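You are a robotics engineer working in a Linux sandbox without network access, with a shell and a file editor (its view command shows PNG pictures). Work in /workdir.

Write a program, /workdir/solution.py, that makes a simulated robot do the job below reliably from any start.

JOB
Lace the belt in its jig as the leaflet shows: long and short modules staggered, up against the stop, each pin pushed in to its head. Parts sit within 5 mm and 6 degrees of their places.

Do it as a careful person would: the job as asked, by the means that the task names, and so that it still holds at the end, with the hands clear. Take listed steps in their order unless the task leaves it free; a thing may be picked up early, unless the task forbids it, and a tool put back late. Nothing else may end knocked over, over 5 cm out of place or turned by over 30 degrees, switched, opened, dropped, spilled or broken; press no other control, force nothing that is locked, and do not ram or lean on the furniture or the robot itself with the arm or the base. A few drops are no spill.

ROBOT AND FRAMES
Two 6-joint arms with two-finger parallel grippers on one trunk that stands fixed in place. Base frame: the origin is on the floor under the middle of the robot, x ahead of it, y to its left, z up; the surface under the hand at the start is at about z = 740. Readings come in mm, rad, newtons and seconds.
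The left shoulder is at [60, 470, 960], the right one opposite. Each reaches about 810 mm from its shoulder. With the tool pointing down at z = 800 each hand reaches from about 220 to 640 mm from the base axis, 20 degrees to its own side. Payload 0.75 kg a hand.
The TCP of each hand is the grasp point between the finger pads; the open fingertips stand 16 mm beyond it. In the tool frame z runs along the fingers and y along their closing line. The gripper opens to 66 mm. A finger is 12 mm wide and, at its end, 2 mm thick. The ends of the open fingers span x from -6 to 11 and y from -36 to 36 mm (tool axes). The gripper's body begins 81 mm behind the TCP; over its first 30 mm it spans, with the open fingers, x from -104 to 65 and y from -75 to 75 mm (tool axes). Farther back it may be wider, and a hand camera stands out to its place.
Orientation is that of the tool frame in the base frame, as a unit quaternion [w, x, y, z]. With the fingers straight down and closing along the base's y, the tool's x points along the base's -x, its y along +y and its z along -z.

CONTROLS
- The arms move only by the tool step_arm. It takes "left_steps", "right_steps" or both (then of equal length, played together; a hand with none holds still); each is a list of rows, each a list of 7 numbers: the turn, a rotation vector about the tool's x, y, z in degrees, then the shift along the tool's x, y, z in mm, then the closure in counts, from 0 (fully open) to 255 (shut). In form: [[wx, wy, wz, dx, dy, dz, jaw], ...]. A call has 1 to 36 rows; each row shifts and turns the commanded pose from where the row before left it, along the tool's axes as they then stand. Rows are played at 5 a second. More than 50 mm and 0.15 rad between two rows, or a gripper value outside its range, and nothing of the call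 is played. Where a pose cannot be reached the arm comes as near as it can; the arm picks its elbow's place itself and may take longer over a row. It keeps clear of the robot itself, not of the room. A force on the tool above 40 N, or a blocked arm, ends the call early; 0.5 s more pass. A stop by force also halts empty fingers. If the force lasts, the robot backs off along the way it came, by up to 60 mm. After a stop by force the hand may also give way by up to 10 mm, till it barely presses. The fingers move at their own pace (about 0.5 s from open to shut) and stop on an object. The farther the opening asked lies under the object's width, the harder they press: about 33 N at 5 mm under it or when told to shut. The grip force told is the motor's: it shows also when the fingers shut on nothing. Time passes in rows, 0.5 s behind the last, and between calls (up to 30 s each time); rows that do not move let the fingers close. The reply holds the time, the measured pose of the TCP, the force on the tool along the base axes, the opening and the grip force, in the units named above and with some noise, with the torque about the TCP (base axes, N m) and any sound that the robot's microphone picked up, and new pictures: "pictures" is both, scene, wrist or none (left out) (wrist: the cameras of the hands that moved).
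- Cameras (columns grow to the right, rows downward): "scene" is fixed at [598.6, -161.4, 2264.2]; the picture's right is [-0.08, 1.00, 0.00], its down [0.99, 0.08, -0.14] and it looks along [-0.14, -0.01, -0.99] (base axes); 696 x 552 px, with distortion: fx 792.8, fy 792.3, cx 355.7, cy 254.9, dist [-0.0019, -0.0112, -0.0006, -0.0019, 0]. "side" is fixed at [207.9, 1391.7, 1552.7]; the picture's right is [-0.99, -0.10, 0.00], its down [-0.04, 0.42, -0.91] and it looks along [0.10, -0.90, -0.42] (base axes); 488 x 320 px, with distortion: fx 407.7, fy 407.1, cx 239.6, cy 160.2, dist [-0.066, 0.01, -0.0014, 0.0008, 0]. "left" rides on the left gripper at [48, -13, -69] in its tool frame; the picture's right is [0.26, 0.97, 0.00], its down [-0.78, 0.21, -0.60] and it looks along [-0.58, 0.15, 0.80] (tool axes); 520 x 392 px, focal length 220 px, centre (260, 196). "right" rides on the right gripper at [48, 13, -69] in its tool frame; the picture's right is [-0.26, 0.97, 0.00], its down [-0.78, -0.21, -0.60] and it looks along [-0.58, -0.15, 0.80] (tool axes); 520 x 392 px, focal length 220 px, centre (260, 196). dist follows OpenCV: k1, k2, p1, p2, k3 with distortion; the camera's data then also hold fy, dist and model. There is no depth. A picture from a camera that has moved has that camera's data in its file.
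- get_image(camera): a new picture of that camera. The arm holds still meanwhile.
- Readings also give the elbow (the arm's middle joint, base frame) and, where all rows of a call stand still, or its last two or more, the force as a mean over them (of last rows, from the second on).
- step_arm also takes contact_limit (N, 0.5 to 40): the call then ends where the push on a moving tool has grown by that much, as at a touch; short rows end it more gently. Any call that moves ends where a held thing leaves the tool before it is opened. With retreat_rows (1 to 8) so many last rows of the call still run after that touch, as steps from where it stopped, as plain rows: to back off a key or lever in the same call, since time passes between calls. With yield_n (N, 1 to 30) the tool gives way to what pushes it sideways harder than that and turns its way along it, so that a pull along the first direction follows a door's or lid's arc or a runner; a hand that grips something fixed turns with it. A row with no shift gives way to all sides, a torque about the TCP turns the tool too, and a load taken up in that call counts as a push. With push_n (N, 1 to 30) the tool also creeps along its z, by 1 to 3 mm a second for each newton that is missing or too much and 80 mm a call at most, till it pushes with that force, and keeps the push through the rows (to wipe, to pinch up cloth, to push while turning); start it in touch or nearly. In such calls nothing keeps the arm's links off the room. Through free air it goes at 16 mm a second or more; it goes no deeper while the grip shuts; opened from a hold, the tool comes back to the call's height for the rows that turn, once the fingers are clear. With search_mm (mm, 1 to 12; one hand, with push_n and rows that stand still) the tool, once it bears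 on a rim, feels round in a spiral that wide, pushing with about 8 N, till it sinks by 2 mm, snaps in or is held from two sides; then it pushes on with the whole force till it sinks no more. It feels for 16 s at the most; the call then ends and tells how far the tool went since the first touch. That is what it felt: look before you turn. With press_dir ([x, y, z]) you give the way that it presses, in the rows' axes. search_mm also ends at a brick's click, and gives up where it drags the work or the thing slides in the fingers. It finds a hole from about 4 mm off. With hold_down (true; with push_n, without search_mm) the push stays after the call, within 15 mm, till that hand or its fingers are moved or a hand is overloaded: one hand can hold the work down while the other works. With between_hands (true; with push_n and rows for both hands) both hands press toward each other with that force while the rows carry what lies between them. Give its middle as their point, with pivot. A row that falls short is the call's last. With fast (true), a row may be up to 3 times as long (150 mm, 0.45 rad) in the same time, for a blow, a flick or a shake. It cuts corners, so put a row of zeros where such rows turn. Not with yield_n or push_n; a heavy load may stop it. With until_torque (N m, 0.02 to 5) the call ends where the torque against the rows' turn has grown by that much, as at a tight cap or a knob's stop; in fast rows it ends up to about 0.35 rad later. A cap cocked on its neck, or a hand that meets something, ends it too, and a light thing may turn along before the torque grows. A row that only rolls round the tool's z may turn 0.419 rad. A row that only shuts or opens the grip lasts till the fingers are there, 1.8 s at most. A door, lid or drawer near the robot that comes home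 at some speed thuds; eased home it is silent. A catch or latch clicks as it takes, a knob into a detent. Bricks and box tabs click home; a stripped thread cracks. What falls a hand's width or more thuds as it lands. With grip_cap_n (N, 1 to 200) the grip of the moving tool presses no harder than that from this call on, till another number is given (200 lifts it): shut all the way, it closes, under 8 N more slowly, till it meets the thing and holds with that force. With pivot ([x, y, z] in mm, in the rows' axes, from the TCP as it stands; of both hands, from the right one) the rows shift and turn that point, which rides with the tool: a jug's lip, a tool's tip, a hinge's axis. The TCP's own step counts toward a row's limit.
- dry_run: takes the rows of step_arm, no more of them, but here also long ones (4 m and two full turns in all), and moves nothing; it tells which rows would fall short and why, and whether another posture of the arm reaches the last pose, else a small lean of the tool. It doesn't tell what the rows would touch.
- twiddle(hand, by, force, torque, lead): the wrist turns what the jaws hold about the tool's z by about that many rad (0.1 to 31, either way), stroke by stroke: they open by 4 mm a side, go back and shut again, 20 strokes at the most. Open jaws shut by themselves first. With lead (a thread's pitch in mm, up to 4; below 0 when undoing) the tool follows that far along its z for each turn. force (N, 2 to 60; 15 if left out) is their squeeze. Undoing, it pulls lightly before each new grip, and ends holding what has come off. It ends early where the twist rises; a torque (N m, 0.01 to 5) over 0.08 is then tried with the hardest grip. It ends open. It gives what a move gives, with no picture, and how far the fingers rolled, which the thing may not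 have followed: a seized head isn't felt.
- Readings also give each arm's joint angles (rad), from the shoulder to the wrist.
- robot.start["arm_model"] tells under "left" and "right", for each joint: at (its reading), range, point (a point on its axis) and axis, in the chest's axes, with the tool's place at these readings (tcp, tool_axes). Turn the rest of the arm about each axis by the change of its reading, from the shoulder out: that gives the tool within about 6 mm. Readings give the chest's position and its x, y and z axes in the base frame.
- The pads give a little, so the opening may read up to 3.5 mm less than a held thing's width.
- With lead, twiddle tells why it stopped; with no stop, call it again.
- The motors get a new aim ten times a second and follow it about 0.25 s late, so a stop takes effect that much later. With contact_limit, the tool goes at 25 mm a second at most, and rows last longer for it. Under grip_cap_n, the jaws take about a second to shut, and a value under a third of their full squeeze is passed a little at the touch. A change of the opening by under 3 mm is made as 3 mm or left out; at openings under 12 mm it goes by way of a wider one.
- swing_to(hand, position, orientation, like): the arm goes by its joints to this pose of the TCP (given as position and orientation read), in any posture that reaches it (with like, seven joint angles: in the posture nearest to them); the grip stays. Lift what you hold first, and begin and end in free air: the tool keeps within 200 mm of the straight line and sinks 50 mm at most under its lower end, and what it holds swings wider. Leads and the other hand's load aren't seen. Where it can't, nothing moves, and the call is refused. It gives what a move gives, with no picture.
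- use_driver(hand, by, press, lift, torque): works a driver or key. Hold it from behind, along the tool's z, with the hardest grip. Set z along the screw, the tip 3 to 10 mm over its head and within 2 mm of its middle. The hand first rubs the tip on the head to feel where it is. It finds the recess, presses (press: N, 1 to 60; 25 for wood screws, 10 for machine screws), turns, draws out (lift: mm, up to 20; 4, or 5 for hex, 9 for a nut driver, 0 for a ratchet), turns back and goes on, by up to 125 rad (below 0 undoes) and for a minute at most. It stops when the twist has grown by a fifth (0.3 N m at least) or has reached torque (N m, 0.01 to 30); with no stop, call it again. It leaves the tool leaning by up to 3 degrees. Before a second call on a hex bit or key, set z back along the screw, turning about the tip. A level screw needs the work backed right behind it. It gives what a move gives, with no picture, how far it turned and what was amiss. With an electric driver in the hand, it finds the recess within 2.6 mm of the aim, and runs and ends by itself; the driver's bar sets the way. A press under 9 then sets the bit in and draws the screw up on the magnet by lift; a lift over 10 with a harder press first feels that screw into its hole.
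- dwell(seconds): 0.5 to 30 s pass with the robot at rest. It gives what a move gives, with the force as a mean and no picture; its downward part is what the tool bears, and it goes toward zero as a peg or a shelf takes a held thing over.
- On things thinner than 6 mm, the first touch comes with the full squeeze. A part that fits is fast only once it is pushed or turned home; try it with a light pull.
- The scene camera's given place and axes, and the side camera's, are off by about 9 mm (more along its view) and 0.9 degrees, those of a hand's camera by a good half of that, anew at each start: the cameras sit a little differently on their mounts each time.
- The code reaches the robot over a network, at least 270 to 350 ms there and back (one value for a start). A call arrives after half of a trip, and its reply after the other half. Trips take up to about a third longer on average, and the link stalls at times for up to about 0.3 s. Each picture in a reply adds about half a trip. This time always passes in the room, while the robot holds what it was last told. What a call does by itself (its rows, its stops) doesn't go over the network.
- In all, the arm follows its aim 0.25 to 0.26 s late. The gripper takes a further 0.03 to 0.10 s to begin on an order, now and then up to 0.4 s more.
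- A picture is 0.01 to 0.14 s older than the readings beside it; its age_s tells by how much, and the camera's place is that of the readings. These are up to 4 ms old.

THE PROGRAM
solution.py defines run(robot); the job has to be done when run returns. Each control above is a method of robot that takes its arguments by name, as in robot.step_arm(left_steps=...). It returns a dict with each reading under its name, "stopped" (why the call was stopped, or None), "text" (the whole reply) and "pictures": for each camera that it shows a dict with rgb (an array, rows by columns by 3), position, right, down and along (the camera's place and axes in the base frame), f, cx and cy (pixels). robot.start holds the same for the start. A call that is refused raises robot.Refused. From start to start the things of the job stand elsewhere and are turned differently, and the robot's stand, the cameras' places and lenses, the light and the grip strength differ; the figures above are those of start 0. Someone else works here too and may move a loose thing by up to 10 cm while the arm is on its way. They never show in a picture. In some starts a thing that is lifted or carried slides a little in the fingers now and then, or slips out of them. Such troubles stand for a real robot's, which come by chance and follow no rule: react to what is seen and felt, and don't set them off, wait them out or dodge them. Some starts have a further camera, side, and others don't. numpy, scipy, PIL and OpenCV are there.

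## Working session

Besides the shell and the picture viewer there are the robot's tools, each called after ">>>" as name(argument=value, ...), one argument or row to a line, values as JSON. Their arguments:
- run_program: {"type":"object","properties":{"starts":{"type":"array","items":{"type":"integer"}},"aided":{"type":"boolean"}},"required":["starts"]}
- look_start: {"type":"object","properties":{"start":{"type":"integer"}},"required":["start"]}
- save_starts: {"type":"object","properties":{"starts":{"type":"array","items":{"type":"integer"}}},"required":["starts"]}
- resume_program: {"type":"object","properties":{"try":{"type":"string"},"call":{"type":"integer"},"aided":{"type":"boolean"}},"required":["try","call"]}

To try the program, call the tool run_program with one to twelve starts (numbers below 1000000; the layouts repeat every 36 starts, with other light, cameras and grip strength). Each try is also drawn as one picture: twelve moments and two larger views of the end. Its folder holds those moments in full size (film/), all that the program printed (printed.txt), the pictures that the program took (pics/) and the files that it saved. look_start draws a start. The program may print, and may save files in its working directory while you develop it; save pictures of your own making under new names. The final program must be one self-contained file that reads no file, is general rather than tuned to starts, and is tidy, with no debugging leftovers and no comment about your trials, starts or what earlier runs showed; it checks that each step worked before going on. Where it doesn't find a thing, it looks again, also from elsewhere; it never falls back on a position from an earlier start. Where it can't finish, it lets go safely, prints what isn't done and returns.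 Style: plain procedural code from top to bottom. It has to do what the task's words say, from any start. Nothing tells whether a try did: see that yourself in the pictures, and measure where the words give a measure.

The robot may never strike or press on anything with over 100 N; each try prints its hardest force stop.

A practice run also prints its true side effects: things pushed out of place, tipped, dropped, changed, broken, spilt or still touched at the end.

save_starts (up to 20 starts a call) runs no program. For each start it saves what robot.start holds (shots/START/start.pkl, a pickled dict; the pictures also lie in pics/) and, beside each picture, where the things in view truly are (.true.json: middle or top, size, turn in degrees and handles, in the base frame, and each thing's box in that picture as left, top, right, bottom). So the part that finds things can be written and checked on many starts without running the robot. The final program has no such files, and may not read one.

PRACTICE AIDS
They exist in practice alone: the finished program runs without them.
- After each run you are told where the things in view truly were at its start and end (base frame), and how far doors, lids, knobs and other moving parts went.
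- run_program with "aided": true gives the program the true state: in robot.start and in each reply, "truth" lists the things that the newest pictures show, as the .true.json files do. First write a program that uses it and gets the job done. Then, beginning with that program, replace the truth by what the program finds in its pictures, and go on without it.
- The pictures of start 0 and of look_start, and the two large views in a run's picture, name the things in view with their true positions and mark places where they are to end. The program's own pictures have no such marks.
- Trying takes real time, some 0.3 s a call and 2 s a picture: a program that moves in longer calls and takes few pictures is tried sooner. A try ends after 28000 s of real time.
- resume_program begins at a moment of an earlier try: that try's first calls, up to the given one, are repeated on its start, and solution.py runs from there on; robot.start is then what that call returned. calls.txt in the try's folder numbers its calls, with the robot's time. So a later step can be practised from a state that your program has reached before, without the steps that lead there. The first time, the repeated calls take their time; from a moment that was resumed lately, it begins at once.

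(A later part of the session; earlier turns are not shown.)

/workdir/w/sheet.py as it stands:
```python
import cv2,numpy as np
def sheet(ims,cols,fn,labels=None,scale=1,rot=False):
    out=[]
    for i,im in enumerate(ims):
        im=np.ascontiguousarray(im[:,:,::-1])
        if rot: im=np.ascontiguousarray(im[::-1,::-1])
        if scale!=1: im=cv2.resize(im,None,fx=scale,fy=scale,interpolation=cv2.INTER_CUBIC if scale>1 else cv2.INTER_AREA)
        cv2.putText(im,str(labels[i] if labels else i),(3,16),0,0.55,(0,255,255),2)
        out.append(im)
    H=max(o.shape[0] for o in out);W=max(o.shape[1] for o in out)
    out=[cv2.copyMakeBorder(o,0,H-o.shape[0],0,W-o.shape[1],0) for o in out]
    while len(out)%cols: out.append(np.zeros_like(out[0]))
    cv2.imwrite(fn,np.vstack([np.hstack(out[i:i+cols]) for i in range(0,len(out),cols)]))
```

```bash
cd /workdir && cat src/80_job.py src/90_dev.py
```

```text
# ---------------------------------------------------------------- getting the parts

def views_of_bench(w):
    """The scene camera's view with the arms aside in two ways, then the right hand's as it passes over the bench."""
    for left, right in ((40, 90), (80, 60)):
        park(w, "left", left)
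        park(w, "right", right)
        yield snapshot(w, "scene")
    set_opening(w, "right", PINCH_OPENING)
    for y, x in product((-250, -70, 90, -450, -700), (330, 490)):
        tool = lying(x, y, TABLE + 170, np.degrees(np.arctan2(y - w.arm["right"].shoulder[1], x)) + 90) @ pinch(0, (0, 0, 0))
        if can_work_at(w, "right", tool, 0.02):
            travel(w, "right", tool, TABLE + 170)
            yield snapshot(w, "right")


def search(w, kinds):
    """Look over the bench until the jig and all loose things of these kinds are found."""
    for name in [name for kind in kinds for name in loose(w, kind)]:
        del w.kind[name]
    for view in views_of_bench(w):
        if view.camera == "scene camera":
            scene = view
        if "jig" in w.kind:
            measure(w, view, "jig", 80.0)
        elif not find_jig(w, view):
            continue
        find_leaflet(w, scene)
        for kind in kinds:
            find_loose(w, view, kind)
        if not any(missing(w, kind) for kind in kinds):
            break


def wake(w):
    """Learn from the fingers where the hand cameras sit, and take over the arms where they stand."""
    for hand in HANDS:
        measure(w, new_view(w, hand, w.robot.start["pictures"][hand]), hand + " fingers", 80.0)
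        take_command(w, hand)


def get_bearings(w):
    """Find everything, then learn where the hand cameras sit and how far the right arm's readings are off."""
    search(w, ("long", "short", "pin"))
    if "jig" not in w.kind:
        raise Trouble("the jig was not found")
    seen = 0
    for x, y, z, angle in ((80, -150, 140, 180), (60, -170, 100, 90), (70, -130, 70, 20), (70, -190, 70, 40),
                           (90, -200, 120, 130)):
        tool = where(w, "jig") @ lying(x, y, z, angle) @ pinch(10, (0, 0, 0))
        if seen < 3 and can_work_at(w, "right", tool, 0.05):
            travel(w, "right", tool, TABLE + 150)
            seen += "jig" in look(w, "right").seen
    if not seen:
        raise Trouble("the right hand's camera does not show the jig")
    for hand in HANDS:
        set_opening(w, hand, PINCH_OPENING)
        measure(w, snapshot(w, hand), hand + " fingers", 80.0)


def fetch_module(w, kind, grip):
    """Get a module of this kind into the right hand, first of all one that lies in the jig; returns its name."""
    if missing(w, kind):
        search(w, [kind])
    names = [name for name in loose(w, kind) if over_plate(w, where(w, name), 30)] or loose(w, kind)
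    names.sort(key=lambda name: norm(where(w, name)[:2, 3] - w.arm["right"].shoulder[:2]))
    for _ in range(2):
        points = upper_sides(w)
        for name in names:
            tools = {half: where(w, name) @ turn("z", half) @ grip for half in (0, 180)}
            halves = [half for half in tools if can_work_at(w, "right", tools[half], 0.06, points)]
            if halves:
                park(w, "left", 40)
                take(w, "right", name, max(halves, key=lambda half: joints_for(w, "right", tools[half])[4]), grip)
                return name
        if not any(bring_near(w, name, grip) for name in names):
            break
    raise Trouble(f"no {kind} module was found within reach")


def fetch_pin(w, hinge):
    """Get a pin into the right hand, first the one that lies most in the way of this hinge; returns its name."""
    if missing(w, "pin"):
        search(w, ["pin"])
    beside = inv(mouth(w, hinge) @ shift(x=150))
    for name in sorted(loose(w, "pin"), key=lambda name: norm(apply(beside @ where(w, name), (-60, 0, 0)) * (0.2, 1, 0))):
        points, at = upper_sides(w, name), where(w, name) @ shift(x=PIN_REACH - PIN_HALF)
        room = at[2, 3] - ground(points, at, (10, 12))
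        for tilt in (30, 20, 10) if room > 9 else (20, 10, 30):
            grip = pin_grip(tilt, np.clip(room - heel(tilt), 1.0, 5.5))
            if can_work_at(w, "right", where(w, name) @ grip, 0.05, points[points[:, 2] > at[2, 3] - room + 1]):
                take(w, "right", name, 0, grip)
                return name
    raise Trouble("no pin was found within reach")


# ---------------------------------------------------------------- laying the rows

def slot(row, side):
    """Kind and place in the jig of the left (0) or right (1) module of a row, counted from the stop."""
    kind = ("long", "short")[(row + side) % 2]
    half = CELLS[kind] * CELL / 2
    return kind, shift(BELT_WIDTH - half if side else half, -HINGE - RADIUS - PITCH * row)


def displacement(w, name, row, side):
    """A module's pose as seen from its place in the belt."""
    return inv(where(w, "jig") @ slot(row, side)[1]) @ where(w, name)


def aim(w, row, side):
    """Where a module fits best between the rail and the modules that lie there already."""
    kind, place = slot(row, side)
    first = int(place[0, 3] / CELL - CELLS[kind] / 2)
    lows = [displacement(w, w.laid[row, 0], row, 0)[0, 3] - 1 if side else -1.2]
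    highs, depths = [], [0.0] * (row == 0)
    for before in (0, 1) if row else ():
        other, other_place = slot(row - 1, before)
        for cell in range(0, CELLS[other], 2):
            tip = np.array([knuckle_x(other, cell), -HINGE - RADIUS, 0])
            x, y, _ = apply(displacement(w, w.laid[row - 1, before], row - 1, before), tip) - tip
            number = int((other_place[0, 3] + tip[0]) / CELL) - first
            if 0 <= number < CELLS[kind]:
                lows.append(x - 1)
                depths.append(y)
            if 0 < number <= CELLS[kind]:
                highs.append(x + 1)
    x = (max(lows) + min(highs)) / 2 if row else max(lows) + 1.1
    return where(w, "jig") @ place @ shift(x, np.mean(depths))


def grip_for(w, row, side):
    """A grip with which the right arm works well at this place in the belt."""
    kind, place = slot(row, side)
    for margin, cell, tilt in product((0.08, 0.02), range(CELLS[kind] // 2, -side, -2), (10, 14, 6, 18, 2, 24, 30)):
        tools = [where(w, "jig") @ place @ shift(*at) @ knuckle_grip(kind, cell, tilt)
                 for at in ((0, 3, 0), (5, -40, 0), (5, -40, 30))]
        if all(joints_for(w, "right", tool, margin) is not None for tool in tools):
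            return knuckle_grip(kind, cell, tilt)
    raise Trouble("the right arm cannot work in the jig")


def jostle(w, row):
    """Allow for the modules of a row and of the one before having been pushed a little."""
    for (other_row, _), name in w.laid.items():
        if row - 1 <= other_row <= row:
            loosen(w, name, amounts(0.6, 0.6, 0, 0, 0, 0.6))


def slide_in(w, name, row, side):
    """Slide the held module into its place, drawing back whenever its knuckles meet those of the row before."""
    front, tolerance = shift(y=HINGE + RADIUS, z=RADIUS), amounts(0.45, 1.3, 1.2, 2.0, 1.0, 0.9)
    before = -17.5 if row else -5.0

    def tool_at(x, y, z):
        return aim(w, row, side) @ shift(x, y, z) @ inv(w.value[name])

    def depth():
        return (inv(aim(w, row, side) @ front) @ where(w, name) @ front)[1, 3]

    travel(w, "right", tool_at(6, -38, CARRY_HEIGHT - JIG_HEIGHT), where(w, "right")[2, 3])
    check_load(w, "right")
    move(w, "right", [tool_at(5, -32, 9), tool_at(2.5, before - 5, 3)], 10.0)
    check_load(w, "right")
    for _ in range(8):
        if row:
            settle(w, "right", w.value[name] @ front, aim(w, row, side) @ shift(0, before, 1.5) @ front, tolerance)
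            move(w, "right", [tool_at(0, before + 8, 1.5)], 3.0, touching=True)
            if depth() < -12:
                jostle(w, row)
                check_load(w, "right")
        for beyond in (2.0, 3.5, 5.0) if depth() > -12.3 else ():
            move(w, "right", [tool_at(0, beyond, 1.0)], 3.0, touching=True)
            jostle(w, row)
            check_load(w, "right")
            if depth() > -0.5:
                return move(w, "right", [tool_at(0, 0.3, 0.3)], 3.0, touching=True)
            if depth() < -6:
                break
        move(w, "right", [tool_at(0, before - 1, 1.5)], 6.0, touching=True)
    raise Trouble(f"{name} does not slide into its place")


def seating(w, name, row, side):
    """The twist by which a module lies off the place where it fits."""
    return to_twist(inv(aim(w, row, side)) @ where(w, name))


def lay_module(w, row, side):
    name = fetch_module(w, slot(row, side)[0], grip_for(w, row, side))
    slide_in(w, name, row, side)
    jostle(w, row)
    release(w, "right", TABLE + JIG_HEIGHT)
    if np.abs(seating(w, name, row, side) / amounts(2.5, 5, 3, 3, 3, 4)).max() > 1:
        raise Trouble(f"{name} did not stay in its place")
    w.laid[row, side] = name
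    for laid_side in range(side + 1):
        off = seating(w, w.laid[row, laid_side], row, laid_side)
        if off[1] - abs(off[5]) * half_size(slot(row, laid_side)[0])[0] < -1.2:
            tamp(w, row, laid_side)


def tamp(w, row, side):
    """Push a laid module toward the stop with the open fingers in its rear gaps."""
    name, grip = w.laid[row, side], shift(z=1) @ grip_for(w, row, side)
    set_opening(w, "right", PINCH_OPENING)
    travel(w, "right", where(w, name) @ shift(0, -16, 22) @ grip, TABLE + 80)
    look(w, "right")
    behind = where(w, name) @ shift(y=-15) @ grip
    move(w, "right", [behind], 8.0)
    settle(w, "right", np.eye(4), behind, amounts(2, 1.5, 1.5, 2, 2, 2), 3)
    gap = max(-seating(w, name, row, side)[1], 0) + max(-displacement(w, w.laid[0, side], 0, side)[1, 3], 0)
    move(w, "right", [where(w, name) @ shift(y=6.5 + gap) @ grip], 4.0, touching=True)
    move(w, "right", [shift(z=z) @ behind for z in (0, 40)], 10.0, touching=True)
    jostle(w, row)
    look(w, "right")


# ---------------------------------------------------------------- the pins

def mouth(w, hinge):
    """The open end of a hinge's bore, with x pointing out of the belt."""
    first, second = (apply(inv(where(w, "jig")) @ where(w, w.laid[row, 1]),
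                           (CELLS[slot(row, 1)[0]] * CELL / 2 - 0.5, y, RADIUS))
                     for row, y in ((hinge + 1, HINGE), (hinge, -HINGE)))
    return where(w, "jig") @ shift(first[0], 0.7 * first[1] + 0.3 * second[1], RADIUS)


def thread(w, name, hinge):
    """Put the point of the held pin through the first knuckles, with its head a little high at first."""
    point, tolerance = shift(x=-PIN_HALF), amounts(1.5, 0.5, 0.6, 30, 1.0, 0.8)

    def pin_at(depth, y=0.0, z=0.0):
        return mouth(w, hinge) @ shift(-depth, y, z) @ turn("y", -np.interp(depth, (10, 40), (1.4, 0.5))) @ inv(point)

    def tool_at(*at):
        return pin_at(*at) @ inv(w.value[name])

    def miss(*at):
        return to_twist(inv(pin_at(*at) @ point) @ where(w, name) @ point)

    travel(w, "right", tool_at(-14, 0, 22), where(w, "right")[2, 3])
    check_load(w, "right")
    move(w, "right", [tool_at(-16, 0, 3), tool_at(-9)], 8.0)
    check_load(w, "right")
    for y, z in ((0, 0), (0.8, 0), (0, 0.8), (-0.8, 0), (0, -0.8)):
        for _ in range(3):
            settle(w, "right", w.value[name] @ point, pin_at(-3.5, y, z) @ point, tolerance)
            check_load(w, "right")
            if np.abs(miss(-3.5, y, z) / tolerance).max() < 1.3:
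                break
        w.threaded.add(hinge)
        inward = -mouth(w, hinge)[:3, 0]
        if push_along(w, [tool_at(depth, y, z) for depth in (7, 17)], inward, 4.5):
            jostle(w, hinge + 1)
            check_load(w, "right")
            room = (inv(mouth(w, hinge)) @ where(w, "right") @ shift(z=TIP_Z))[0, 3] - 10
            if miss(17)[0] < 4.5 and push_along(w, [tool_at(17 + room * share, y) for share in (0.5, 1)], inward, 5.0):
                del w.kind[name]
                w.parent[name] = w.arm["right"].held = None
                return set_opening(w, "right", 14.0)
        move(w, "right", [tool_at(depth) for depth in (0, -7)], 5.0, touching=True)
        jostle(w, hinge + 1)
        check_load(w, "right")
    raise Trouble(f"{name} does not enter its hinge")


def beside_hinge(w, hinge, out, z, tilt):
    """The tool facing the belt's open side, its fingertips out from the mouth of a hinge and z over the bore."""
    return mouth(w, hinge) @ shift(out, 0, z) @ turn("z", 90) @ pinch(tilt, (0, 0, 0))


def standing_out(w, hinge):
    """Look down on a hinge's mouth and measure how far a pin stands out of it, head included; 0 without a pin."""
    travel(w, "right", beside_hinge(w, hinge, 2, 22, 30), TABLE + JIG_HEIGHT + RADIUS + 36)
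    if w.arm["right"].opening < 13:
        set_opening(w, "right", PINCH_OPENING)
    jostle(w, hinge + 1)
    view, steps = look(w, "right"), np.arange(0, 130, 0.2)
    grid = [[(x, y, HEAD_RADIUS) for y in np.arange(-3.5, 3.6, 0.5)] for x in steps]
    pixels = project(view.picture, apply(inv(where(w, view.camera)) @ mouth(w, hinge), grid)).astype(np.float32)
    red, _, blue = cv2.remap(balanced(view.picture["rgb"]), pixels, None, cv2.INTER_LINEAR).transpose(2, 0, 1)
    pin = steps[((blue - red > 0.25 * (blue + red) + 4).sum(1) >= 5)]
    pin = np.r_[0.0, pin]
    return pin[np.argmax(np.r_[np.diff(pin) > 3, True])]


def feed(w, hinge, out, most_lag):
    """Pinch a pin that stands far out and carry it in until the fingers are at the belt."""
    start = min(out - 30, 68)
    move(w, "right", [beside_hinge(w, hinge, start, z, 30) for z in (12, -5.5)], 10.0)
    settle(w, "right", shift(z=TIP_Z), beside_hinge(w, hinge, start, -5.5, 30) @ shift(z=TIP_Z), amounts(2, 0.8, 2, 2, 3, 2), 3)
    set_opening(w, "right", 0.0)
    if w.arm["right"].opening < 2:
        w.threaded.discard(hinge)
        raise Trouble("the pin is not in its hinge")
    tools = [beside_hinge(w, hinge, x, -5.5, 30) for x in np.linspace(start, 10, int(start / 13) + 1)[1:]]
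    push_along(w, tools, -mouth(w, hinge)[:3, 0], most_lag)
    drive(w, "right", [w.arm["right"].joints], touching=True)
    set_opening(w, "right", 14.0)


def push_home(w, hinge, out, most_lag, beyond):
    """Push on the head with the shut fingers until it meets the belt."""
    front = 5.1
    start = beside_hinge(w, hinge, out + front + 6, -8, 10)
    set_opening(w, "right", 0.0)
    move(w, "right", [shift(z=22) @ start, start], 12.0)
    settle(w, "right", shift(z=TIP_Z), start @ shift(z=TIP_Z), amounts(2.5, 0.8, 1.5, 2, 3, 2), 3)
    steps = np.linspace(out + 3, HEAD_THICK - beyond, int(out / 13) + 2)[1:]
    push_along(w, [beside_hinge(w, hinge, x + front, -8, 10) for x in steps], -mouth(w, hinge)[:3, 0], most_lag)
    back = shift(*7 * mouth(w, hinge)[:3, 0]) @ where(w, "right")
    move(w, "right", [back, shift(z=25) @ back], 10.0, touching=True)


def lace_pin(w, hinge):
    """See to it that a hinge has a pin and that the pin is in to its head."""
    w.laced.discard(hinge)
    out = standing_out(w, hinge) if hinge in w.threaded else 0.0
    if out < 2:
        thread(w, fetch_pin(w, hinge), hinge)
        out = standing_out(w, hinge)
    for setbacks in range(5):
        while out > HEAD_THICK + 0.8 + 0.3 * setbacks:
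            if out > 75:
                feed(w, hinge, out, 5.0 + 2 * setbacks)
            else:
                push_home(w, hinge, out, 5.0 + 2 * setbacks, 1.5 + setbacks)
            before, out = out, standing_out(w, hinge)
            if out > before - 5:
                break
        if 2 < out <= HEAD_THICK + 0.8 + 0.3 * setbacks:
            return w.laced.add(hinge)
        if out > 10:
            for side in (0, 1):
                tamp(w, max(w.laid)[0], side)
            out = standing_out(w, hinge)
    raise Trouble(f"pin {hinge + 1} is not in to its head")


# ---------------------------------------------------------------- the job

def close_up(w):
    """See to it that the first row is up against the stop."""
    for _ in range(3):
        for side in (0, 1):
            jostle(w, 0)
            travel(w, "right", shift(z=45) @ where(w, w.laid[0, side]) @ grip_for(w, 0, side), TABLE + 100)
            if w.laid[0, side] not in look(w, "right").seen:
                raise Trouble("the first row is not seen at the stop")
            if displacement(w, w.laid[0, side], 0, side)[1, 3] < -1.0:
                tamp(w, ROWS - 1, side)
                break
        else:
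            return
    raise Trouble("the belt does not stay up against the stop")


def persist(w, step, *arguments):
    """Repeat a step until it goes through; after each mishap the hands let go and rise."""
    for remaining in range(ATTEMPTS, 0, -1):
        try:
            return step(w, *arguments)
        except (Trouble, w.robot.Refused) as trouble:
            print(f"Mishap: {trouble}.")
            clear_hands(w)
            if remaining == 1:
                raise


def clear_hands(w):
    for hand, _ in product(HANDS, range(2)):
        try:
            let_go(w, hand)
        except (Trouble, w.robot.Refused) as trouble:
            print(f"Mishap: {trouble}.")


def run(robot):
    w = new_world(robot)
    steps = [("finding the parts", get_bearings)]
    for row in range(ROWS):
        steps += [(f"row {row + 1} {HANDS[side]} module", lay_module, row, side) for side in (0, 1)]
        steps += [(f"pin {row}", lace_pin, row - 1)] * (row > 0)
    steps += [(f"check of pin {hinge + 1}", lace_pin, hinge) for hinge in range(ROWS - 1)]
    steps += [("check at the stop", close_up)]
    try:
        wake(w)
        while steps:
            persist(w, *steps[0][1:])
            del steps[0]
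        for hand in HANDS:
            persist(w, park, hand, 0)
    except (Trouble, robot.Refused):
        clear_hands(w)
    print("Not done: " + ", ".join(step[0] for step in steps) if steps else "The belt is laced and up against the stop.")


# ================================================================ development only
import pickle, time, sys, os, traceback
np.set_printoptions(precision=1, suppress=True, linewidth=220, sign=" ")
DEV = SimpleNamespace(calls=0, pics=0, reply=None, cpu=time.process_time(), stop=None, resume=None, views=[], moves=[], w=None, verbose=1)
#OPTIONS
_print, _log = print, open("log.txt", "w")


def print(*a, **k):
    k["flush"] = True
    _print(*a, **k, file=_log)


class Spy:
    def __init__(self, robot):
        self.robot, self.start, self.Refused = robot, robot.start, robot.Refused

    def __getattr__(self, name):
        def call(**kw):
            DEV.calls += 1
            reply = getattr(self.robot, name)(**kw)
            DEV.reply = reply
            text = reply.get("text", "")
            if reply.get("stopped"):
                print(f"  !! call {DEV.calls} {name} stopped: {reply['stopped']}")
            for line in text.splitlines():
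                if "sound" in line.lower() or "heard" in line.lower() or "short" in line.lower().split(":")[0]:
                    print(f"  !! call {DEV.calls}: {line[:200]}")
            return reply
        return call


def _deg(m):
    t = to_twist(m)
    return np.r_[t[:3], np.degrees(t[3:])]


def _wrap(name, before=None, after=None):
    f = globals()[name]

    def g(*a, **k):
        if before:
            before(*a, **k)
        r = f(*a, **k)
        if after:
            after(r, *a, **k)
        return r
    globals()[name] = g


def _after_look(view, w, hand, sought=None):
    DEV.pics += 1
    held = w.arm[hand].held
    jig = inv(where(w, "jig"))
    text = ""
    if held:
        m = jig @ where(w, held)
        if w.kind[held] == "pin":
            m = m @ shift(x=-PIN_HALF)
        text = f"{held} in jig {_deg(m)} hand {_deg(w.value[held])[:3]}"
    elif sought in w.kind:
        text = f"{sought} at {where(w, sought)[:3, 3]} {heading(where(w, sought)):.1f}"
    q = " ".join(f"{n.replace('ong ', '').replace('hort ', '').replace('in ', '')}{'=' if n in view.seen else '!'}{int(v * 100)}" for n, v in view.quality.items())
    print(f"  look {DEV.pics} c{DEV.calls} {hand[0]} {sys._getframe(2).f_code.co_name} {text} o={w.arm[hand].opening} | {q}")
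    marks = []
    for n in view.quality:
        if n in w.kind:
            M = relative(w, view.camera, n)[0]
            marks.append((n, n in view.seen, project(view.picture, apply(M, visible_edges(w, view, n, M)[:, :3])).astype(np.float32)))
    state = {k: v for k, v in vars(w).items() if k != "robot"}
    state["cov"] = w.cov.astype(np.float32)
    pickle.dump(dict(n=DEV.pics, hand=hand, picture={**view.picture, "rgb": cv2.imencode(".jpg", view.picture["rgb"], [1, 97])[1]}, marks=marks,
                     value=dict(w.value), kind=dict(w.kind), parent=dict(w.parent), joints=w.arm[hand].joints, truth=DEV.reply.get("truth")), open("views.pkl", "ab"))


def _before_drive(w, hand, goals, *a, **k):
    DEV.from_ = w.arm[hand].joints, np.c_[w.arm[hand].drift, np.sqrt(w.arm[hand].drift_variance)]


def _after_drive(r, w, hand, goals, speed=30.0, touching=False):
    arm = w.arm[hand]
    DEV.moves.append((DEV.calls, hand, DEV.from_[0], goals, arm.joints, DEV.from_[1], touching, speed, DEV.reply.get(hand + "_force")))
    if DEV.verbose > 1:
        print(f"    drive c{DEV.calls} way {(goals[-1] - (goals[-2] if len(goals) > 1 else DEV.from_[0])) * 1e3} miss {(arm.joints - goals[-1]) * 1e3} F {DEV.reply.get(hand + '_force')}")


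class Halt(Exception):
    pass


def _checkpoint(label):
    def f(w, *a):
        print(f"== {label} {a} call {DEV.calls} t={DEV.reply['time_s'] if DEV.reply and 'time_s' in DEV.reply else 0} cpu={time.process_time() - DEV.cpu:.0f}", flush=True)
        pickle.dump(({k: v for k, v in vars(w).items() if k != "robot"}, DEV.calls, DEV.pics), open(f"state_{DEV.calls}.pkl", "wb"))
        if DEV.stop == (label, *a):
            raise Halt
    return f


def _belt(r, w, *a):
    print("   belt", " ".join(f"{k[0]}{'LR'[k[1]]}{_deg(displacement(w, n, *k))[[0, 1, 5]]}" for k, n in w.laid.items()))


def _note(text):
    print(text)
    DEV.notes.append(f"c{DEV.calls} {text.strip()}")


def _grip_text(grip):
    return f"tip {apply(grip, (0, 0, TIP_Z))} tilt {np.degrees(np.arccos(-grip[2, 2])):.0f} close {heading(grip @ turn('z', 90)):.0f}"


DEV.notes, DEV.outs = [], {}
_wrap("look", after=_after_look)
_wrap("drive", _before_drive, _after_drive)
_wrap("lay_module", _checkpoint("lay"), _belt)
_wrap("lace_pin", _checkpoint("pin"), _belt)
_wrap("close_up", _checkpoint("close"), _belt)
_wrap("search", after=lambda r, w, kinds: (_note if any(missing(w, k) for k in kinds) else print)(f"  search {kinds} missing {[missing(w, k) for k in kinds]} " + str({n: where(w, n)[:2, 3].round().tolist() for k in kinds for n in loose(w, k)})))
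_wrap("take", lambda w, hand, name, half, grip: print(f"  take {hand} {name} {where(w, name)[:3, 3]} {heading(where(w, name)):.0f} half {half} {_grip_text(grip)}"))
_wrap("clear_hands", lambda w: DEV.notes.append(f"c{DEV.calls} MISHAP {sys.exc_info()[1]}"))
_wrap("spot", after=lambda r, w, v, n: print("  spot", n, r, n in w.kind and _deg(where(w, n))))
_wrap("tamp", lambda w, *a: _note(f"  tamp {a} {_deg(from_twist(seating(w, w.laid[a], *a)))}"))
_wrap("standing_out", after=lambda r, w, h: (print(f"  out {h} {r:.1f}"), DEV.outs.setdefault(h, []).append(round(float(r), 1))))
_wrap("push_along", after=lambda r, w, t, way, lag: r or _note(f"  LAG {(t[-1] - where(w, 'right'))[:3, 3] @ way:.1f} to go"))
_wrap("settle", lambda *a: setattr(DEV, "c0", DEV.calls), lambda r, *a: DEV.verbose > 1 and print(f"    settle {DEV.calls - DEV.c0} calls worst {r:.2f}"))
_run, _new_world, _wake, _bearings, _lay, _lace = run, new_world, wake, get_bearings, lay_module, lace_pin


def new_world(robot):
    if DEV.resume:
        state, DEV.calls, DEV.pics = pickle.load(open(DEV.resume, "rb"))
        DEV.w = SimpleNamespace(robot=robot, **state)
    else:
        DEV.w = _new_world(robot)
    return DEV.w


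def wake(w):
    if not DEV.resume:
        _wake(w)


def get_bearings(w):
    if not DEV.resume:
        _bearings(w)


def lay_module(w, row, side):
    if (row, side) not in w.laid:
        _lay(w, row, side)


def lace_pin(w, hinge):
    if hinge not in w.laced or len(w.laced) == 4:
        _lace(w, hinge)


def run(robot):
    t0 = time.time()
    try:
        _run(Spy(robot))
    except Halt:
        pass
    except Exception:
        _print("CRASH", traceback.format_exc()[-600:])
    pickle.dump(DEV.moves, open("moves.pkl", "wb"))
    w = DEV.w
    _print("NOTES", *[n[:110] for n in DEV.notes[:14]], len(DEV.notes), sep="\n  ")
    _print("OUTS", DEV.outs)
    _print(f"END calls {DEV.calls} pics {DEV.pics} real {time.time() - t0:.0f}s cpu {time.process_time() - DEV.cpu:.0f}s laid {len(w.laid)} laced {len(w.laced)} zero", w.value["right zero"] * 1e3, w.value["left zero"] * 1e3)
```

```bash
cd /workdir && ls runs | tail -5 && grep -n "== pin" runs/020_start19/log.txt | head -30 && sed -n '/== pin (0,) call 150/,$p' runs/020_start19/log.txt | cut -c1-230 | head -150
```

```text
019_start22
019_start29
019_start32
020_start19
020_start29
59:== pin (0,) call 150 t=0 cpu=37
70:== pin (0,) call 181 t=433.3 cpu=38
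74:== pin (0,) call 187 t=445.8 cpu=38
79:== pin (0,) call 195 t=0 cpu=47
96:== pin (0,) call 242 t=571.8 cpu=48
176:== pin (1,) call 457 t=0 cpu=60
188:== pin (1,) call 489 t=1155.0 cpu=61
246:== pin (1,) call 630 t=1554.6 cpu=67
375:== pin (2,) call 1036 t=0 cpu=93
386:== pin (2,) call 1062 t=2484.3 cpu=94
390:== pin (2,) call 1069 t=2499.3 cpu=94
395:== pin (2,) call 1077 t=0 cpu=103
407:== pin (2,) call 1111 t=2596.6 cpu=104
411:== pin (2,) call 1118 t=2612.3 cpu=104
416:== pin (2,) call 1126 t=0 cpu=114
429:== pin (2,) call 1161 t=2717.4 cpu=115
433:== pin (2,) call 1168 t=2735.0 cpu=116
438:== pin (2,) call 1176 t=0 cpu=125
== pin (0,) call 150 t=0 cpu=37
  take right pin 3 [ 438.1 -557.8  756.8] -121 half 0 tip [-24.4  -0.   -6.4] tilt 30 close 90
  look 44 c155 r take pin 3 at [ 435.1 -560.3  756.4] -121.3 o=19.6 | p3=100 p4=100 p2=100 p1=100
  look 45 c157 r take pin 3 at [ 434.9 -561.   756.5] -121.3 o=19.6 | p3=100 p4=100 p2=100 p1=97
  look 46 c159 r take pin 3 at [ 434.9 -561.2  756.6] -121.3 o=19.6 | p3=100 p4=100 p2=100 p1=93
  look 47 c164 r check_load pin 3 in jig [408.1 -55.1  43.8   0.4   0.8 -33.4] hand [-18.4  -0.   -1. ] o=4.6 | p3=100 p4=100 p2=100 p1=97
  look 48 c166 r check_load pin 3 in jig [166.9 -45.1  27.3   0.3  -1.6  -0.1] hand [-18.4  -0.   -0.5] o=4.6 | p3=100 jig=93 l5=93
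  look 49 c168 r check_load pin 3 in jig [157.8 -42.3   8.5   0.2  -1.4  -0.1] hand [-18.4  -0.1  -0.1] o=4.6 | p3=100 jig=95
  look 50 c175 r check_load pin 3 in jig [154.3 -44.6   7.1  -0.1  -1.9  -0.1] hand [-18.5  -0.1   0.2] o=4.6 | p3=100 jig=95 l5=85
  look 51 c178 r check_load pin 3 in jig [133.8 -43.7   7.    0.1  -1.4  -0.4] hand [-18.6  -0.1   0.2] o=4.6 | jig=94 s2=72 l5=91
Mishap: the right hand has lost its load.
== pin (0,) call 181 t=433.3 cpu=38
  look 52 c183 r standing_out  o=13.6 | jig=96 s2=89 l5=97 l1=89
  out 0 118.0
Mishap: the pin is not in its hinge.
== pin (0,) call 187 t=445.8 cpu=38
  search ['pin'] missing [0] {'pin 1': [369.0, -522.0], 'pin 2': [403.0, -540.0], 'pin 3': [466.0, -580.0], 'pin 4': [479.0, -311.0]}
  take right pin 4 [ 479.4 -311.1  759.7] -90 half 0 tip [-24.4  -0.   -6.4] tilt 30 close 90
  look 53 c195 r take pin 4 at [ 480.7 -304.8  741.7] -88.2 o=20.0 | p4=100 jig=96 s2=89 l5=99
Mishap: pin 4 lies otherwise than expected.
== pin (0,) call 195 t=0 cpu=47
  take right pin 4 [ 480.7 -304.8  741.7] -88 half 0 tip [-24.3  -0.   -2.6] tilt 20 close 90
  look 54 c199 r take pin 4 at [ 480.7 -306.6  742.4] -88.3 o=20.0 | p4=100 jig=94 s2=91 l5=100
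  look 55 c201 r take pin 4 at [ 480.3 -307.6  744.2] -88.4 o=20.0 | p4=100 jig=96 s2=87 l5=95
  look 56 c203 r take pin 4 at [ 480.4 -307.   746. ] -88.4 o=20.0 | p4=98 jig=95 l5=90
  look 57 c208 r check_load pin 4 in jig [141.  -46.4  44.    0.3   7.8  -0.5] hand [-21.1  -1.1   5.1] o=4.4 | p4=71 jig=96 s2=84 l5!7
  look 58 c210 r check_load pin 4 in jig [163.5 -45.1  29.5   0.1  -1.1  -0.2] hand [-21.9  -1.1   4.5] o=4.4 | p4=71 jig=75
  look 59 c212 r check_load pin 4 in jig [157.9 -44.4  16.4  -0.1   6.9   0.6] hand [-22.1  -0.6   6.3] o=4.4 | p4=65 jig=63
  look 60 c215 r check_load pin 4 in jig [154.4 -44.5  15.6   2.3   6.3  -0.7] hand [-26.   -0.9   8. ] o=4.6 | p4=69 jig=59
  look 61 c221 r check_load pin 4 in jig [152.6 -46.3  15.8   4.9   7.3   0.7] hand [-26.   -0.6  11.1] o=4.4 | p4=71 jig!20
  look 62 c228 r check_load pin 4 in jig [151.2 -45.8  10.2   8.9   0.7   0.2] hand [-25.8  -0.6  11.4] o=4.4 | p4=61
  LAG 18.8 to go
  look 63 c231 r check_load pin 4 in jig [152.5 -48.2  11.3   0.1   5.2   2.1] hand [-24.1   0.2  13.5] o=4.4 | p4=60
  look 64 c234 r check_load pin 4 in jig [150.3 -44.4   7.9   4.2   0.8  -0.3] hand [-22.9  -0.1  14.6] o=4.4 | p4=68
  look 65 c236 r check_load pin 4 in jig [151.9 -44.8   7.5   4.9  -0.8  -0.2] hand [-22.2  -0.3  15. ] o=4.4 | p4=69
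  look 66 c239 r check_load pin 4 in jig [131.2 -43.8   6.6   0.1  -1.2  -1.1] hand [-22.2  -0.3  15. ] o=4.4 | s2=96 l5=95
Mishap: the right hand has lost its load.
== pin (0,) call 242 t=571.8 cpu=48
  look 67 c244 r standing_out  o=13.6 | jig=96 s2=83 l5=99 l1=97
  out 0 115.0
  LAG 57.3 to go
  look 68 c252 r standing_out  o=14.6 | jig=98 s2=81 l5=100 l1=96
  out 0 114.6
  tamp (1, 0) [-0.1  0.3  0.2 -0.1 -0.  -0.1]
  look 69 c256 r tamp  o=19.6 | jig=97 s3=95 l1=100 l5=100
  look 70 c260 r tamp  o=19.6 | jig=98 s3=88 l1=97 l5=99
  tamp (1, 1) [ 0.2 -1.2  0.2 -0.1  0.   1.8]
  look 71 c263 r tamp  o=19.6 | jig=100 l5=98 l1=95 s3=85
  look 72 c267 r tamp  o=19.6 | jig=100 l5=93 l1=97 s3=81
  look 73 c270 r standing_out  o=19.6 | jig=96 s2=83 l5=98 l1=97
  out 0 114.6
  LAG 56.5 to go
  look 74 c277 r standing_out  o=13.6 | jig=92 s2=88 l5=99 l1=87
  out 0 114.6
  tamp (1, 0) [-0.3  0.2  0.1 -0.1 -0.1  0. ]
  look 75 c281 r tamp  o=19.6 | jig=98 s3=96 l1=100 l5=100
  look 76 c285 r tamp  o=19.6 | jig=98 s3=91 l1=100 l5=100
  tamp (1, 1) [ 0.1 -0.   0.2 -0.2  0.   0.5]
  look 77 c288 r tamp  o=19.6 | jig=100 l5=100 l1=95 s3=86
  look 78 c292 r tamp  o=19.6 | jig=100 l5=94 l1=98 s3=81
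  look 79 c295 r standing_out  o=19.6 | jig=96 s2=90 l5=98 l1=97
  out 0 115.0
  LAG 57.0 to go
  look 80 c304 r standing_out  o=14.6 | jig=96 s2=89 l5=100 l1=96
  out 0 115.2
  tamp (1, 0) [-0.3  0.3  0.1 -0.1 -0.1 -0. ]
  look 81 c308 r tamp  o=19.6 | jig=97 s3=96 l1=100 l5=97
  look 82 c312 r tamp  o=19.6 | jig=98 s3=93 l1=100 l5=99
  tamp (1, 1) [ 0.1  0.2  0.2 -0.2 -0.   0.3]
  look 83 c315 r tamp  o=19.6 | jig=100 l5=100 l1=96 s3=87
  look 84 c320 r tamp  o=19.6 | jig=100 l5=95 l1=97 s3=87
  look 85 c323 r standing_out  o=19.6 | jig=96 s2=97 l5=99 l1=97
  out 0 115.0
  LAG 23.6 to go
  look 86 c333 r standing_out  o=14.6 | jig=96 s2=89 l5=99 l1=96
  out 0 87.0
  look 87 c345 r standing_out  o=14.6 | jig=95 s2=88 l5=99 l1=96
  out 0 46.0
  look 88 c356 r standing_out  o=20.0 | jig=95 s2=89 l5=99 l1=97
  out 0 3.8
   belt 0L[-1.4  0.2 -0. ] 0R[-1.9  0.3  0.1] 1L[-1.1  0.7  0.1] 1R[-2.   0.6  0.3]
== lay (2, 0) call 356 t=0 cpu=53
  take left long 4 [ 353.4  128.3  740. ] -83 half 0 tip [  6.2 -21.3   3.5] tilt 10 close 0
  look 89 c362 l take long 4 at [ 353.9  128.   740. ] -83.5 o=19.6 | l4=99 jig=100 s1=91 l2=100
  look 90 c364 l take long 4 at [ 353.9  128.   740. ] -83.5 o=19.6 | l4=100 s1=94
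  look 91 c366 l take long 4 at [ 354.   127.9  740. ] -83.5 o=19.6 | l4=100
  look 92 c372 l check_load long 4 in jig [-223.9 -160.7   25.9   -0.5    0.1    5. ] hand [19.9 -6.3 23.3] o=10.4 | l4=96 s1=97 l2=93
  look 93 c374 l check_load long 4 in jig [-177.8 -174.1    4.4   -0.1    0.4   28.7] hand [19.9 -6.3 23.4] o=10.4 | l4=97
  look 94 c378 l release long 4 at [ 340.5   78.6  740. ] -60.1 o=19.6 | l4=98
  take right long 4 [ 340.5   78.6  740. ] -60 half 0 tip [  6.2 -21.3   3.5] tilt 10 close 0
  look 95 c385 r take long 4 at [ 340.7   77.6  740. ] -60.2 o=20.0 | l4=100 s1=96 l2=100
  look 96 c387 r take long 4 at [ 340.6   77.7  740. ] -60.2 o=20.0 | l4=100 l2=100
  look 97 c389 r take long 4 at [ 340.6   77.7  740. ] -60.1 o=20.0 | l4=98 l2=100
  look 98 c395 r check_load long 4 in jig [-173.1 -173.8   25.1   -0.2    0.    28.8] hand [20.  -6.5 23.9] o=10.6 | l4=97 l2=100
  look 99 c397 r check_load long 4 in jig [  55.7 -141.6   26.7   -0.1   -0.1    0. ] hand [20.  -6.5 23.9] o=10.6 | l4=99 jig=100
  look 100 c399 r check_load long 4 in jig [  51.9 -122.9    5.1    0.1    0.     0.2] hand [20.  -6.5 23.9] o=10.6 | l4=98 jig=100 s3=89
  look 101 c404 r check_load long 4 in jig [  49.3 -100.4    0.8   -0.1   -0.3   -0. ] hand [20.  -6.4 23.9] o=10.6 | l4=96 jig=97 l5=92 s3=90
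  look 102 c408 r release long 4 at [ 420.3 -142.   758. ] -88.5 o=19.6 | l4=93 jig=100 l5=87 s3=83
   belt 0L[-1.4  0.3 -0. ] 0R[-1.9  0.3  0.1] 1L[-0.8  1.  -0.2] 1R[-1.3  0.8 -0. ] 2L[-0.5  1.4 -0.1]
== lay (2, 1) call 408 t=0 cpu=56
  take left short 5 [ 587.5   58.3  740. ] -71 half 0 tip [ 1.5  0.   3.8] tilt 35 close -90
  look 103 c414 l take short 5 at [ 592.6   56.4  740. ] -71.9 o=65.6 | s5=92 jig=100 l1=100
  look 104 c416 l take short 5 at [ 592.9   56.1  740. ] -72.0 o=65.6 | s5=97
  look 105 c418 l take short 5 at [ 593.4   55.7  740. ] -72.1 o=65.6 | s5=98
  look 106 c422 l check_load short 5 in jig [-144.5   77.6   26.3   -0.2    0.6   16.8] hand [-2.4 -0.1 17.6] o=50.8 | s5=96
  look 107 c424 l check_load short 5 in jig [-89.5 -78.5   7.3  -0.1  -0.2  -1.5] hand [-2.4 -0.1 17.6] o=50.8 | s5=96 jig=100
  look 108 c428 l release short 5 at [439.1  -1.7 740. ] -89.5 o=59.8 | s5=100 jig=100
  take right short 5 [439.1  -1.7 740. ] -90 half 0 tip [  6.2 -21.3   3.5] tilt 10 close 0
  look 109 c435 r take short 5 at [440.5  -1.9 740. ] -89.0 o=19.6 | s5=99 jig=100 s3=86 l4=97 l3=97
  look 110 c437 r take short 5 at [440.5  -1.9 739.9] -89.0 o=19.6 | s5=100 jig=95 l4=83
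  look 111 c439 r take short 5 at [440.5  -1.9 739.9] -88.9 o=19.6 | s5=100
  look 112 c445 r check_load short 5 in jig [-90.6 -77.7  25.5  -0.4   0.7   0.2] hand [20.6 -6.4 22.5] o=10.6 | s5=95 jig=100 l4=97 l3=96
  look 113 c447 r check_load short 5 in jig [ 128.7 -137.6   29.3    0.4   -0.1    0.3] hand [20.6 -6.4 22.4] o=10.6 | s5=95 jig=94 l4=94
  look 114 c449 r check_load short 5 in jig [ 127.2 -123.7    4.4    0.1    0.1   -0.3] hand [20.6 -6.4 22.5] o=10.6 | s5=100 l5=85 l4=95
  look 115 c453 r check_load short 5 in jig [ 124.7 -100.1    0.8    0.1   -0.2    0.1] hand [20.6 -6.4 22.5] o=10.6 | s5=93 l5=90 l4=94
  look 116 c457 r release short 5 at [ 422.6 -216.4  758. ] -88.8 o=19.6 | s5=89 jig=97 l5=97 l4=97 l1=96 s3=73
   belt 0L[-1.1  0.3 -0.2] 0R[-1.7  0.3 -0. ] 1L[-1.   0.9  0. ] 1R[-1.5  1.   0. ] 2L[-1.   1.5 -0. ] 2R[-1.5  1.5 -0.3]
== pin (1,) call 457 t=0 cpu=60
  take right pin 2 [ 402.3 -540.   755.3] -121 half 0 tip [-24.4  -0.   -6.4] tilt 30 close 90
  look 117 c462 r take pin 2 at [ 400.3 -542.4  756.6] -121.2 o=19.6 | p2=100 p1=98 p3=100
  look 118 c464 r take pin 2 at [ 400.2 -543.   756.8] -121.2 o=19.6 | p2=100 p1=100 p3=100
  look 119 c466 r take pin 2 at [ 400.2 -543.1  756.6] -121.2 o=19.6 | p2=100 p1=100 p3=100
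  look 120 c470 r check_load pin 2 in jig [384.3 -90.3  46.1  -0.2   1.  -32.6] hand [-17.7   0.1  -1.2] o=4.6 | p2=100 p1=100 p3=100
  look 121 c472 r check_load pin 2 in jig [164.3 -80.   28.2   0.2  -1.5  -0.4] hand [-17.7   0.   -0.8] o=4.6 | p2=100 jig=98 s5=93
  look 122 c474 r check_load pin 2 in jig [158.1 -80.1   6.5   0.1  -1.5  -0.2] hand [-17.5  -0.   -0.5] o=4.6 | p2=100 jig=95
  look 123 c481 r check_load pin 2 in jig [151.1 -82.5   6.8  -0.1  -1.3   0.2] hand [-17.7  -0.1  -0.2] o=4.6 | p2=100 jig=96 s5=89
  look 124 c483 r check_load pin 2 in jig [150.9 -81.6   6.6  -0.   -1.2  -0. ] hand [-17.7  -0.1   0. ] o=4.6 | p2=100 jig=94 s5=90
  look 125 c486 r check_load pin 2 in jig [131.9 -80.5   7.4   0.2  -1.3  -0. ] hand [-17.7  -0.1   0. ] o=4.6 | jig=94 s5=92 l5=88
Mishap: the right hand has lost its load.
== pin (1,) call 489 t=1155.0 cpu=61
  look 126 c491 r standing_out  o=13.6 | jig=92 s5=89 s2=88 l5=98 l4=98
  out 1 117.6
  LAG 55.0 to go
  look 127 c499 r standing_out  o=14.4 | jig=93 s5=92 s2=92 l5=96 l4=97
  out 1 69.8
  LAG 16.8 to go
  look 128 c511 r standing_out  o=20.0 | jig=95 s5=96 s2=89 l5=100 l4=96 l1=96
  out 1 14.2
  LAG 16.0 to go
  look 129 c518 r standing_out  o=20.0 | jig=96 s5=98 s2=86 l5=95 l4=95 l1=96
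  out 1 13.8
  tamp (2, 0) [-0.4  0.4  0.3 -0.1  0.1 -0.2]
  look 130 c522 r tamp  o=20.0 | jig=100 l4=100 s3=94 s5=95
  look 131 c526 r tamp  o=20.0 | jig=100 l4=94 s5=98 s3=100
  tamp (2, 1) [ 3.7 -3.5  0.2 -0.1  0.  11.7]
  look 132 c529 r tamp  o=20.0 | jig=93 s5=100 l5=92 l4=97
  look 133 c533 r tamp  o=20.0 | jig=97 s5=92 l5=93 l4=92
  look 134 c536 r standing_out  o=20.0 | jig=96 s5=95 s2=85 l5=97 l4=95 l1=96
  out 1 23.8
  LAG 19.9 to go
```

```bash
cd /workdir && cat w/show.py w/lib.py && ls runs/020_start19 | head -50
```

```text
import sys,pickle,cv2,numpy as np; sys.path.insert(0,'/workdir/w')
from sheet import sheet
def views(run):
    f=open(f'/workdir/runs/{run}/views.pkl','rb');V={}
    while True:
        try: v=pickle.load(f)
        except EOFError: return V
        v['picture']['rgb']=cv2.imdecode(v['picture']['rgb'],1);V[v['n']]=v
if __name__=='__main__':
    V=views(sys.argv[1]);ns=[int(a) for a in sys.argv[2].split(',')];sc=float(sys.argv[3]) if len(sys.argv)>3 else 1.5
    crop=[int(a) for a in sys.argv[4].split(',')] if len(sys.argv)>4 else (0,520,0,392);ims=[]
    for n in ns:
        v=V[n];im=cv2.resize(v['picture']['rgb'],None,fx=sc,fy=sc,interpolation=cv2.INTER_CUBIC)
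        if 'raw' not in sys.argv:
          for name,ok,U in v['marks']:
            for u in U: cv2.circle(im,(int((u[0]+.5)*sc*16-8),int((u[1]+.5)*sc*16-8)),16,(255,0,0) if ok else (255,0,255),-1,cv2.LINE_AA,4)
        ims.append(im[int(crop[2]*sc):int(crop[3]*sc),int(crop[0]*sc):int(crop[1]*sc)])
    sheet(ims,max(1,min(len(ns),int(1700//ims[0].shape[1]))),'/workdir/w/a.png',labels=ns)
import sys,pickle,json,glob,time; sys.path.insert(0,'/workdir/w')
for _f in sorted(glob.glob('/workdir/src/[1-8]*.py')): exec(compile(open(_f).read(),_f,'exec'))
from sheet import sheet
np.set_printoptions(precision=2, suppress=True, linewidth=190)
def overlay(w,view,sc=2,names=None):
    im=view.picture['rgb'].copy()
    cs=cv2.findContours(view.hidden.astype(np.uint8),cv2.RETR_LIST,cv2.CHAIN_APPROX_NONE)[0];cv2.drawContours(im,cs,-1,(255,255,0),1)
    im=cv2.resize(im,None,fx=sc,fy=sc,interpolation=cv2.INTER_CUBIC)
    for n in names or view.quality:
        if n not in w.kind and 'fingers' not in n: continue
        M=relative(w,view.camera,n)[0];E=visible_edges(w,view,n,M)
        for u in project(view.picture,apply(M,E[:,:3])):
            cv2.circle(im,(int((u[0]+.5)*sc*16-8),int((u[1]+.5)*sc*16-8)),16,(255,0,0) if n in view.seen else (255,0,255),-1,cv2.LINE_AA,4)
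    return im
calls.txt
film
film.png
log.txt
moves.pkl
pics
printed.txt
solution.py
state_100.pkl
state_1000.pkl
state_1036.pkl
state_1062.pkl
state_1069.pkl
state_1077.pkl
state_1111.pkl
state_1118.pkl
state_1126.pkl
state_1161.pkl
state_1168.pkl
state_1176.pkl
state_150.pkl
state_181.pkl
state_187.pkl
state_195.pkl
state_242.pkl
state_27.pkl
state_356.pkl
state_408.pkl
state_457.pkl
state_489.pkl
state_51.pkl
state_630.pkl
state_657.pkl
state_703.pkl
state_74.pkl
state_800.pkl
state_874.pkl
state_907.pkl
views.pkl
```

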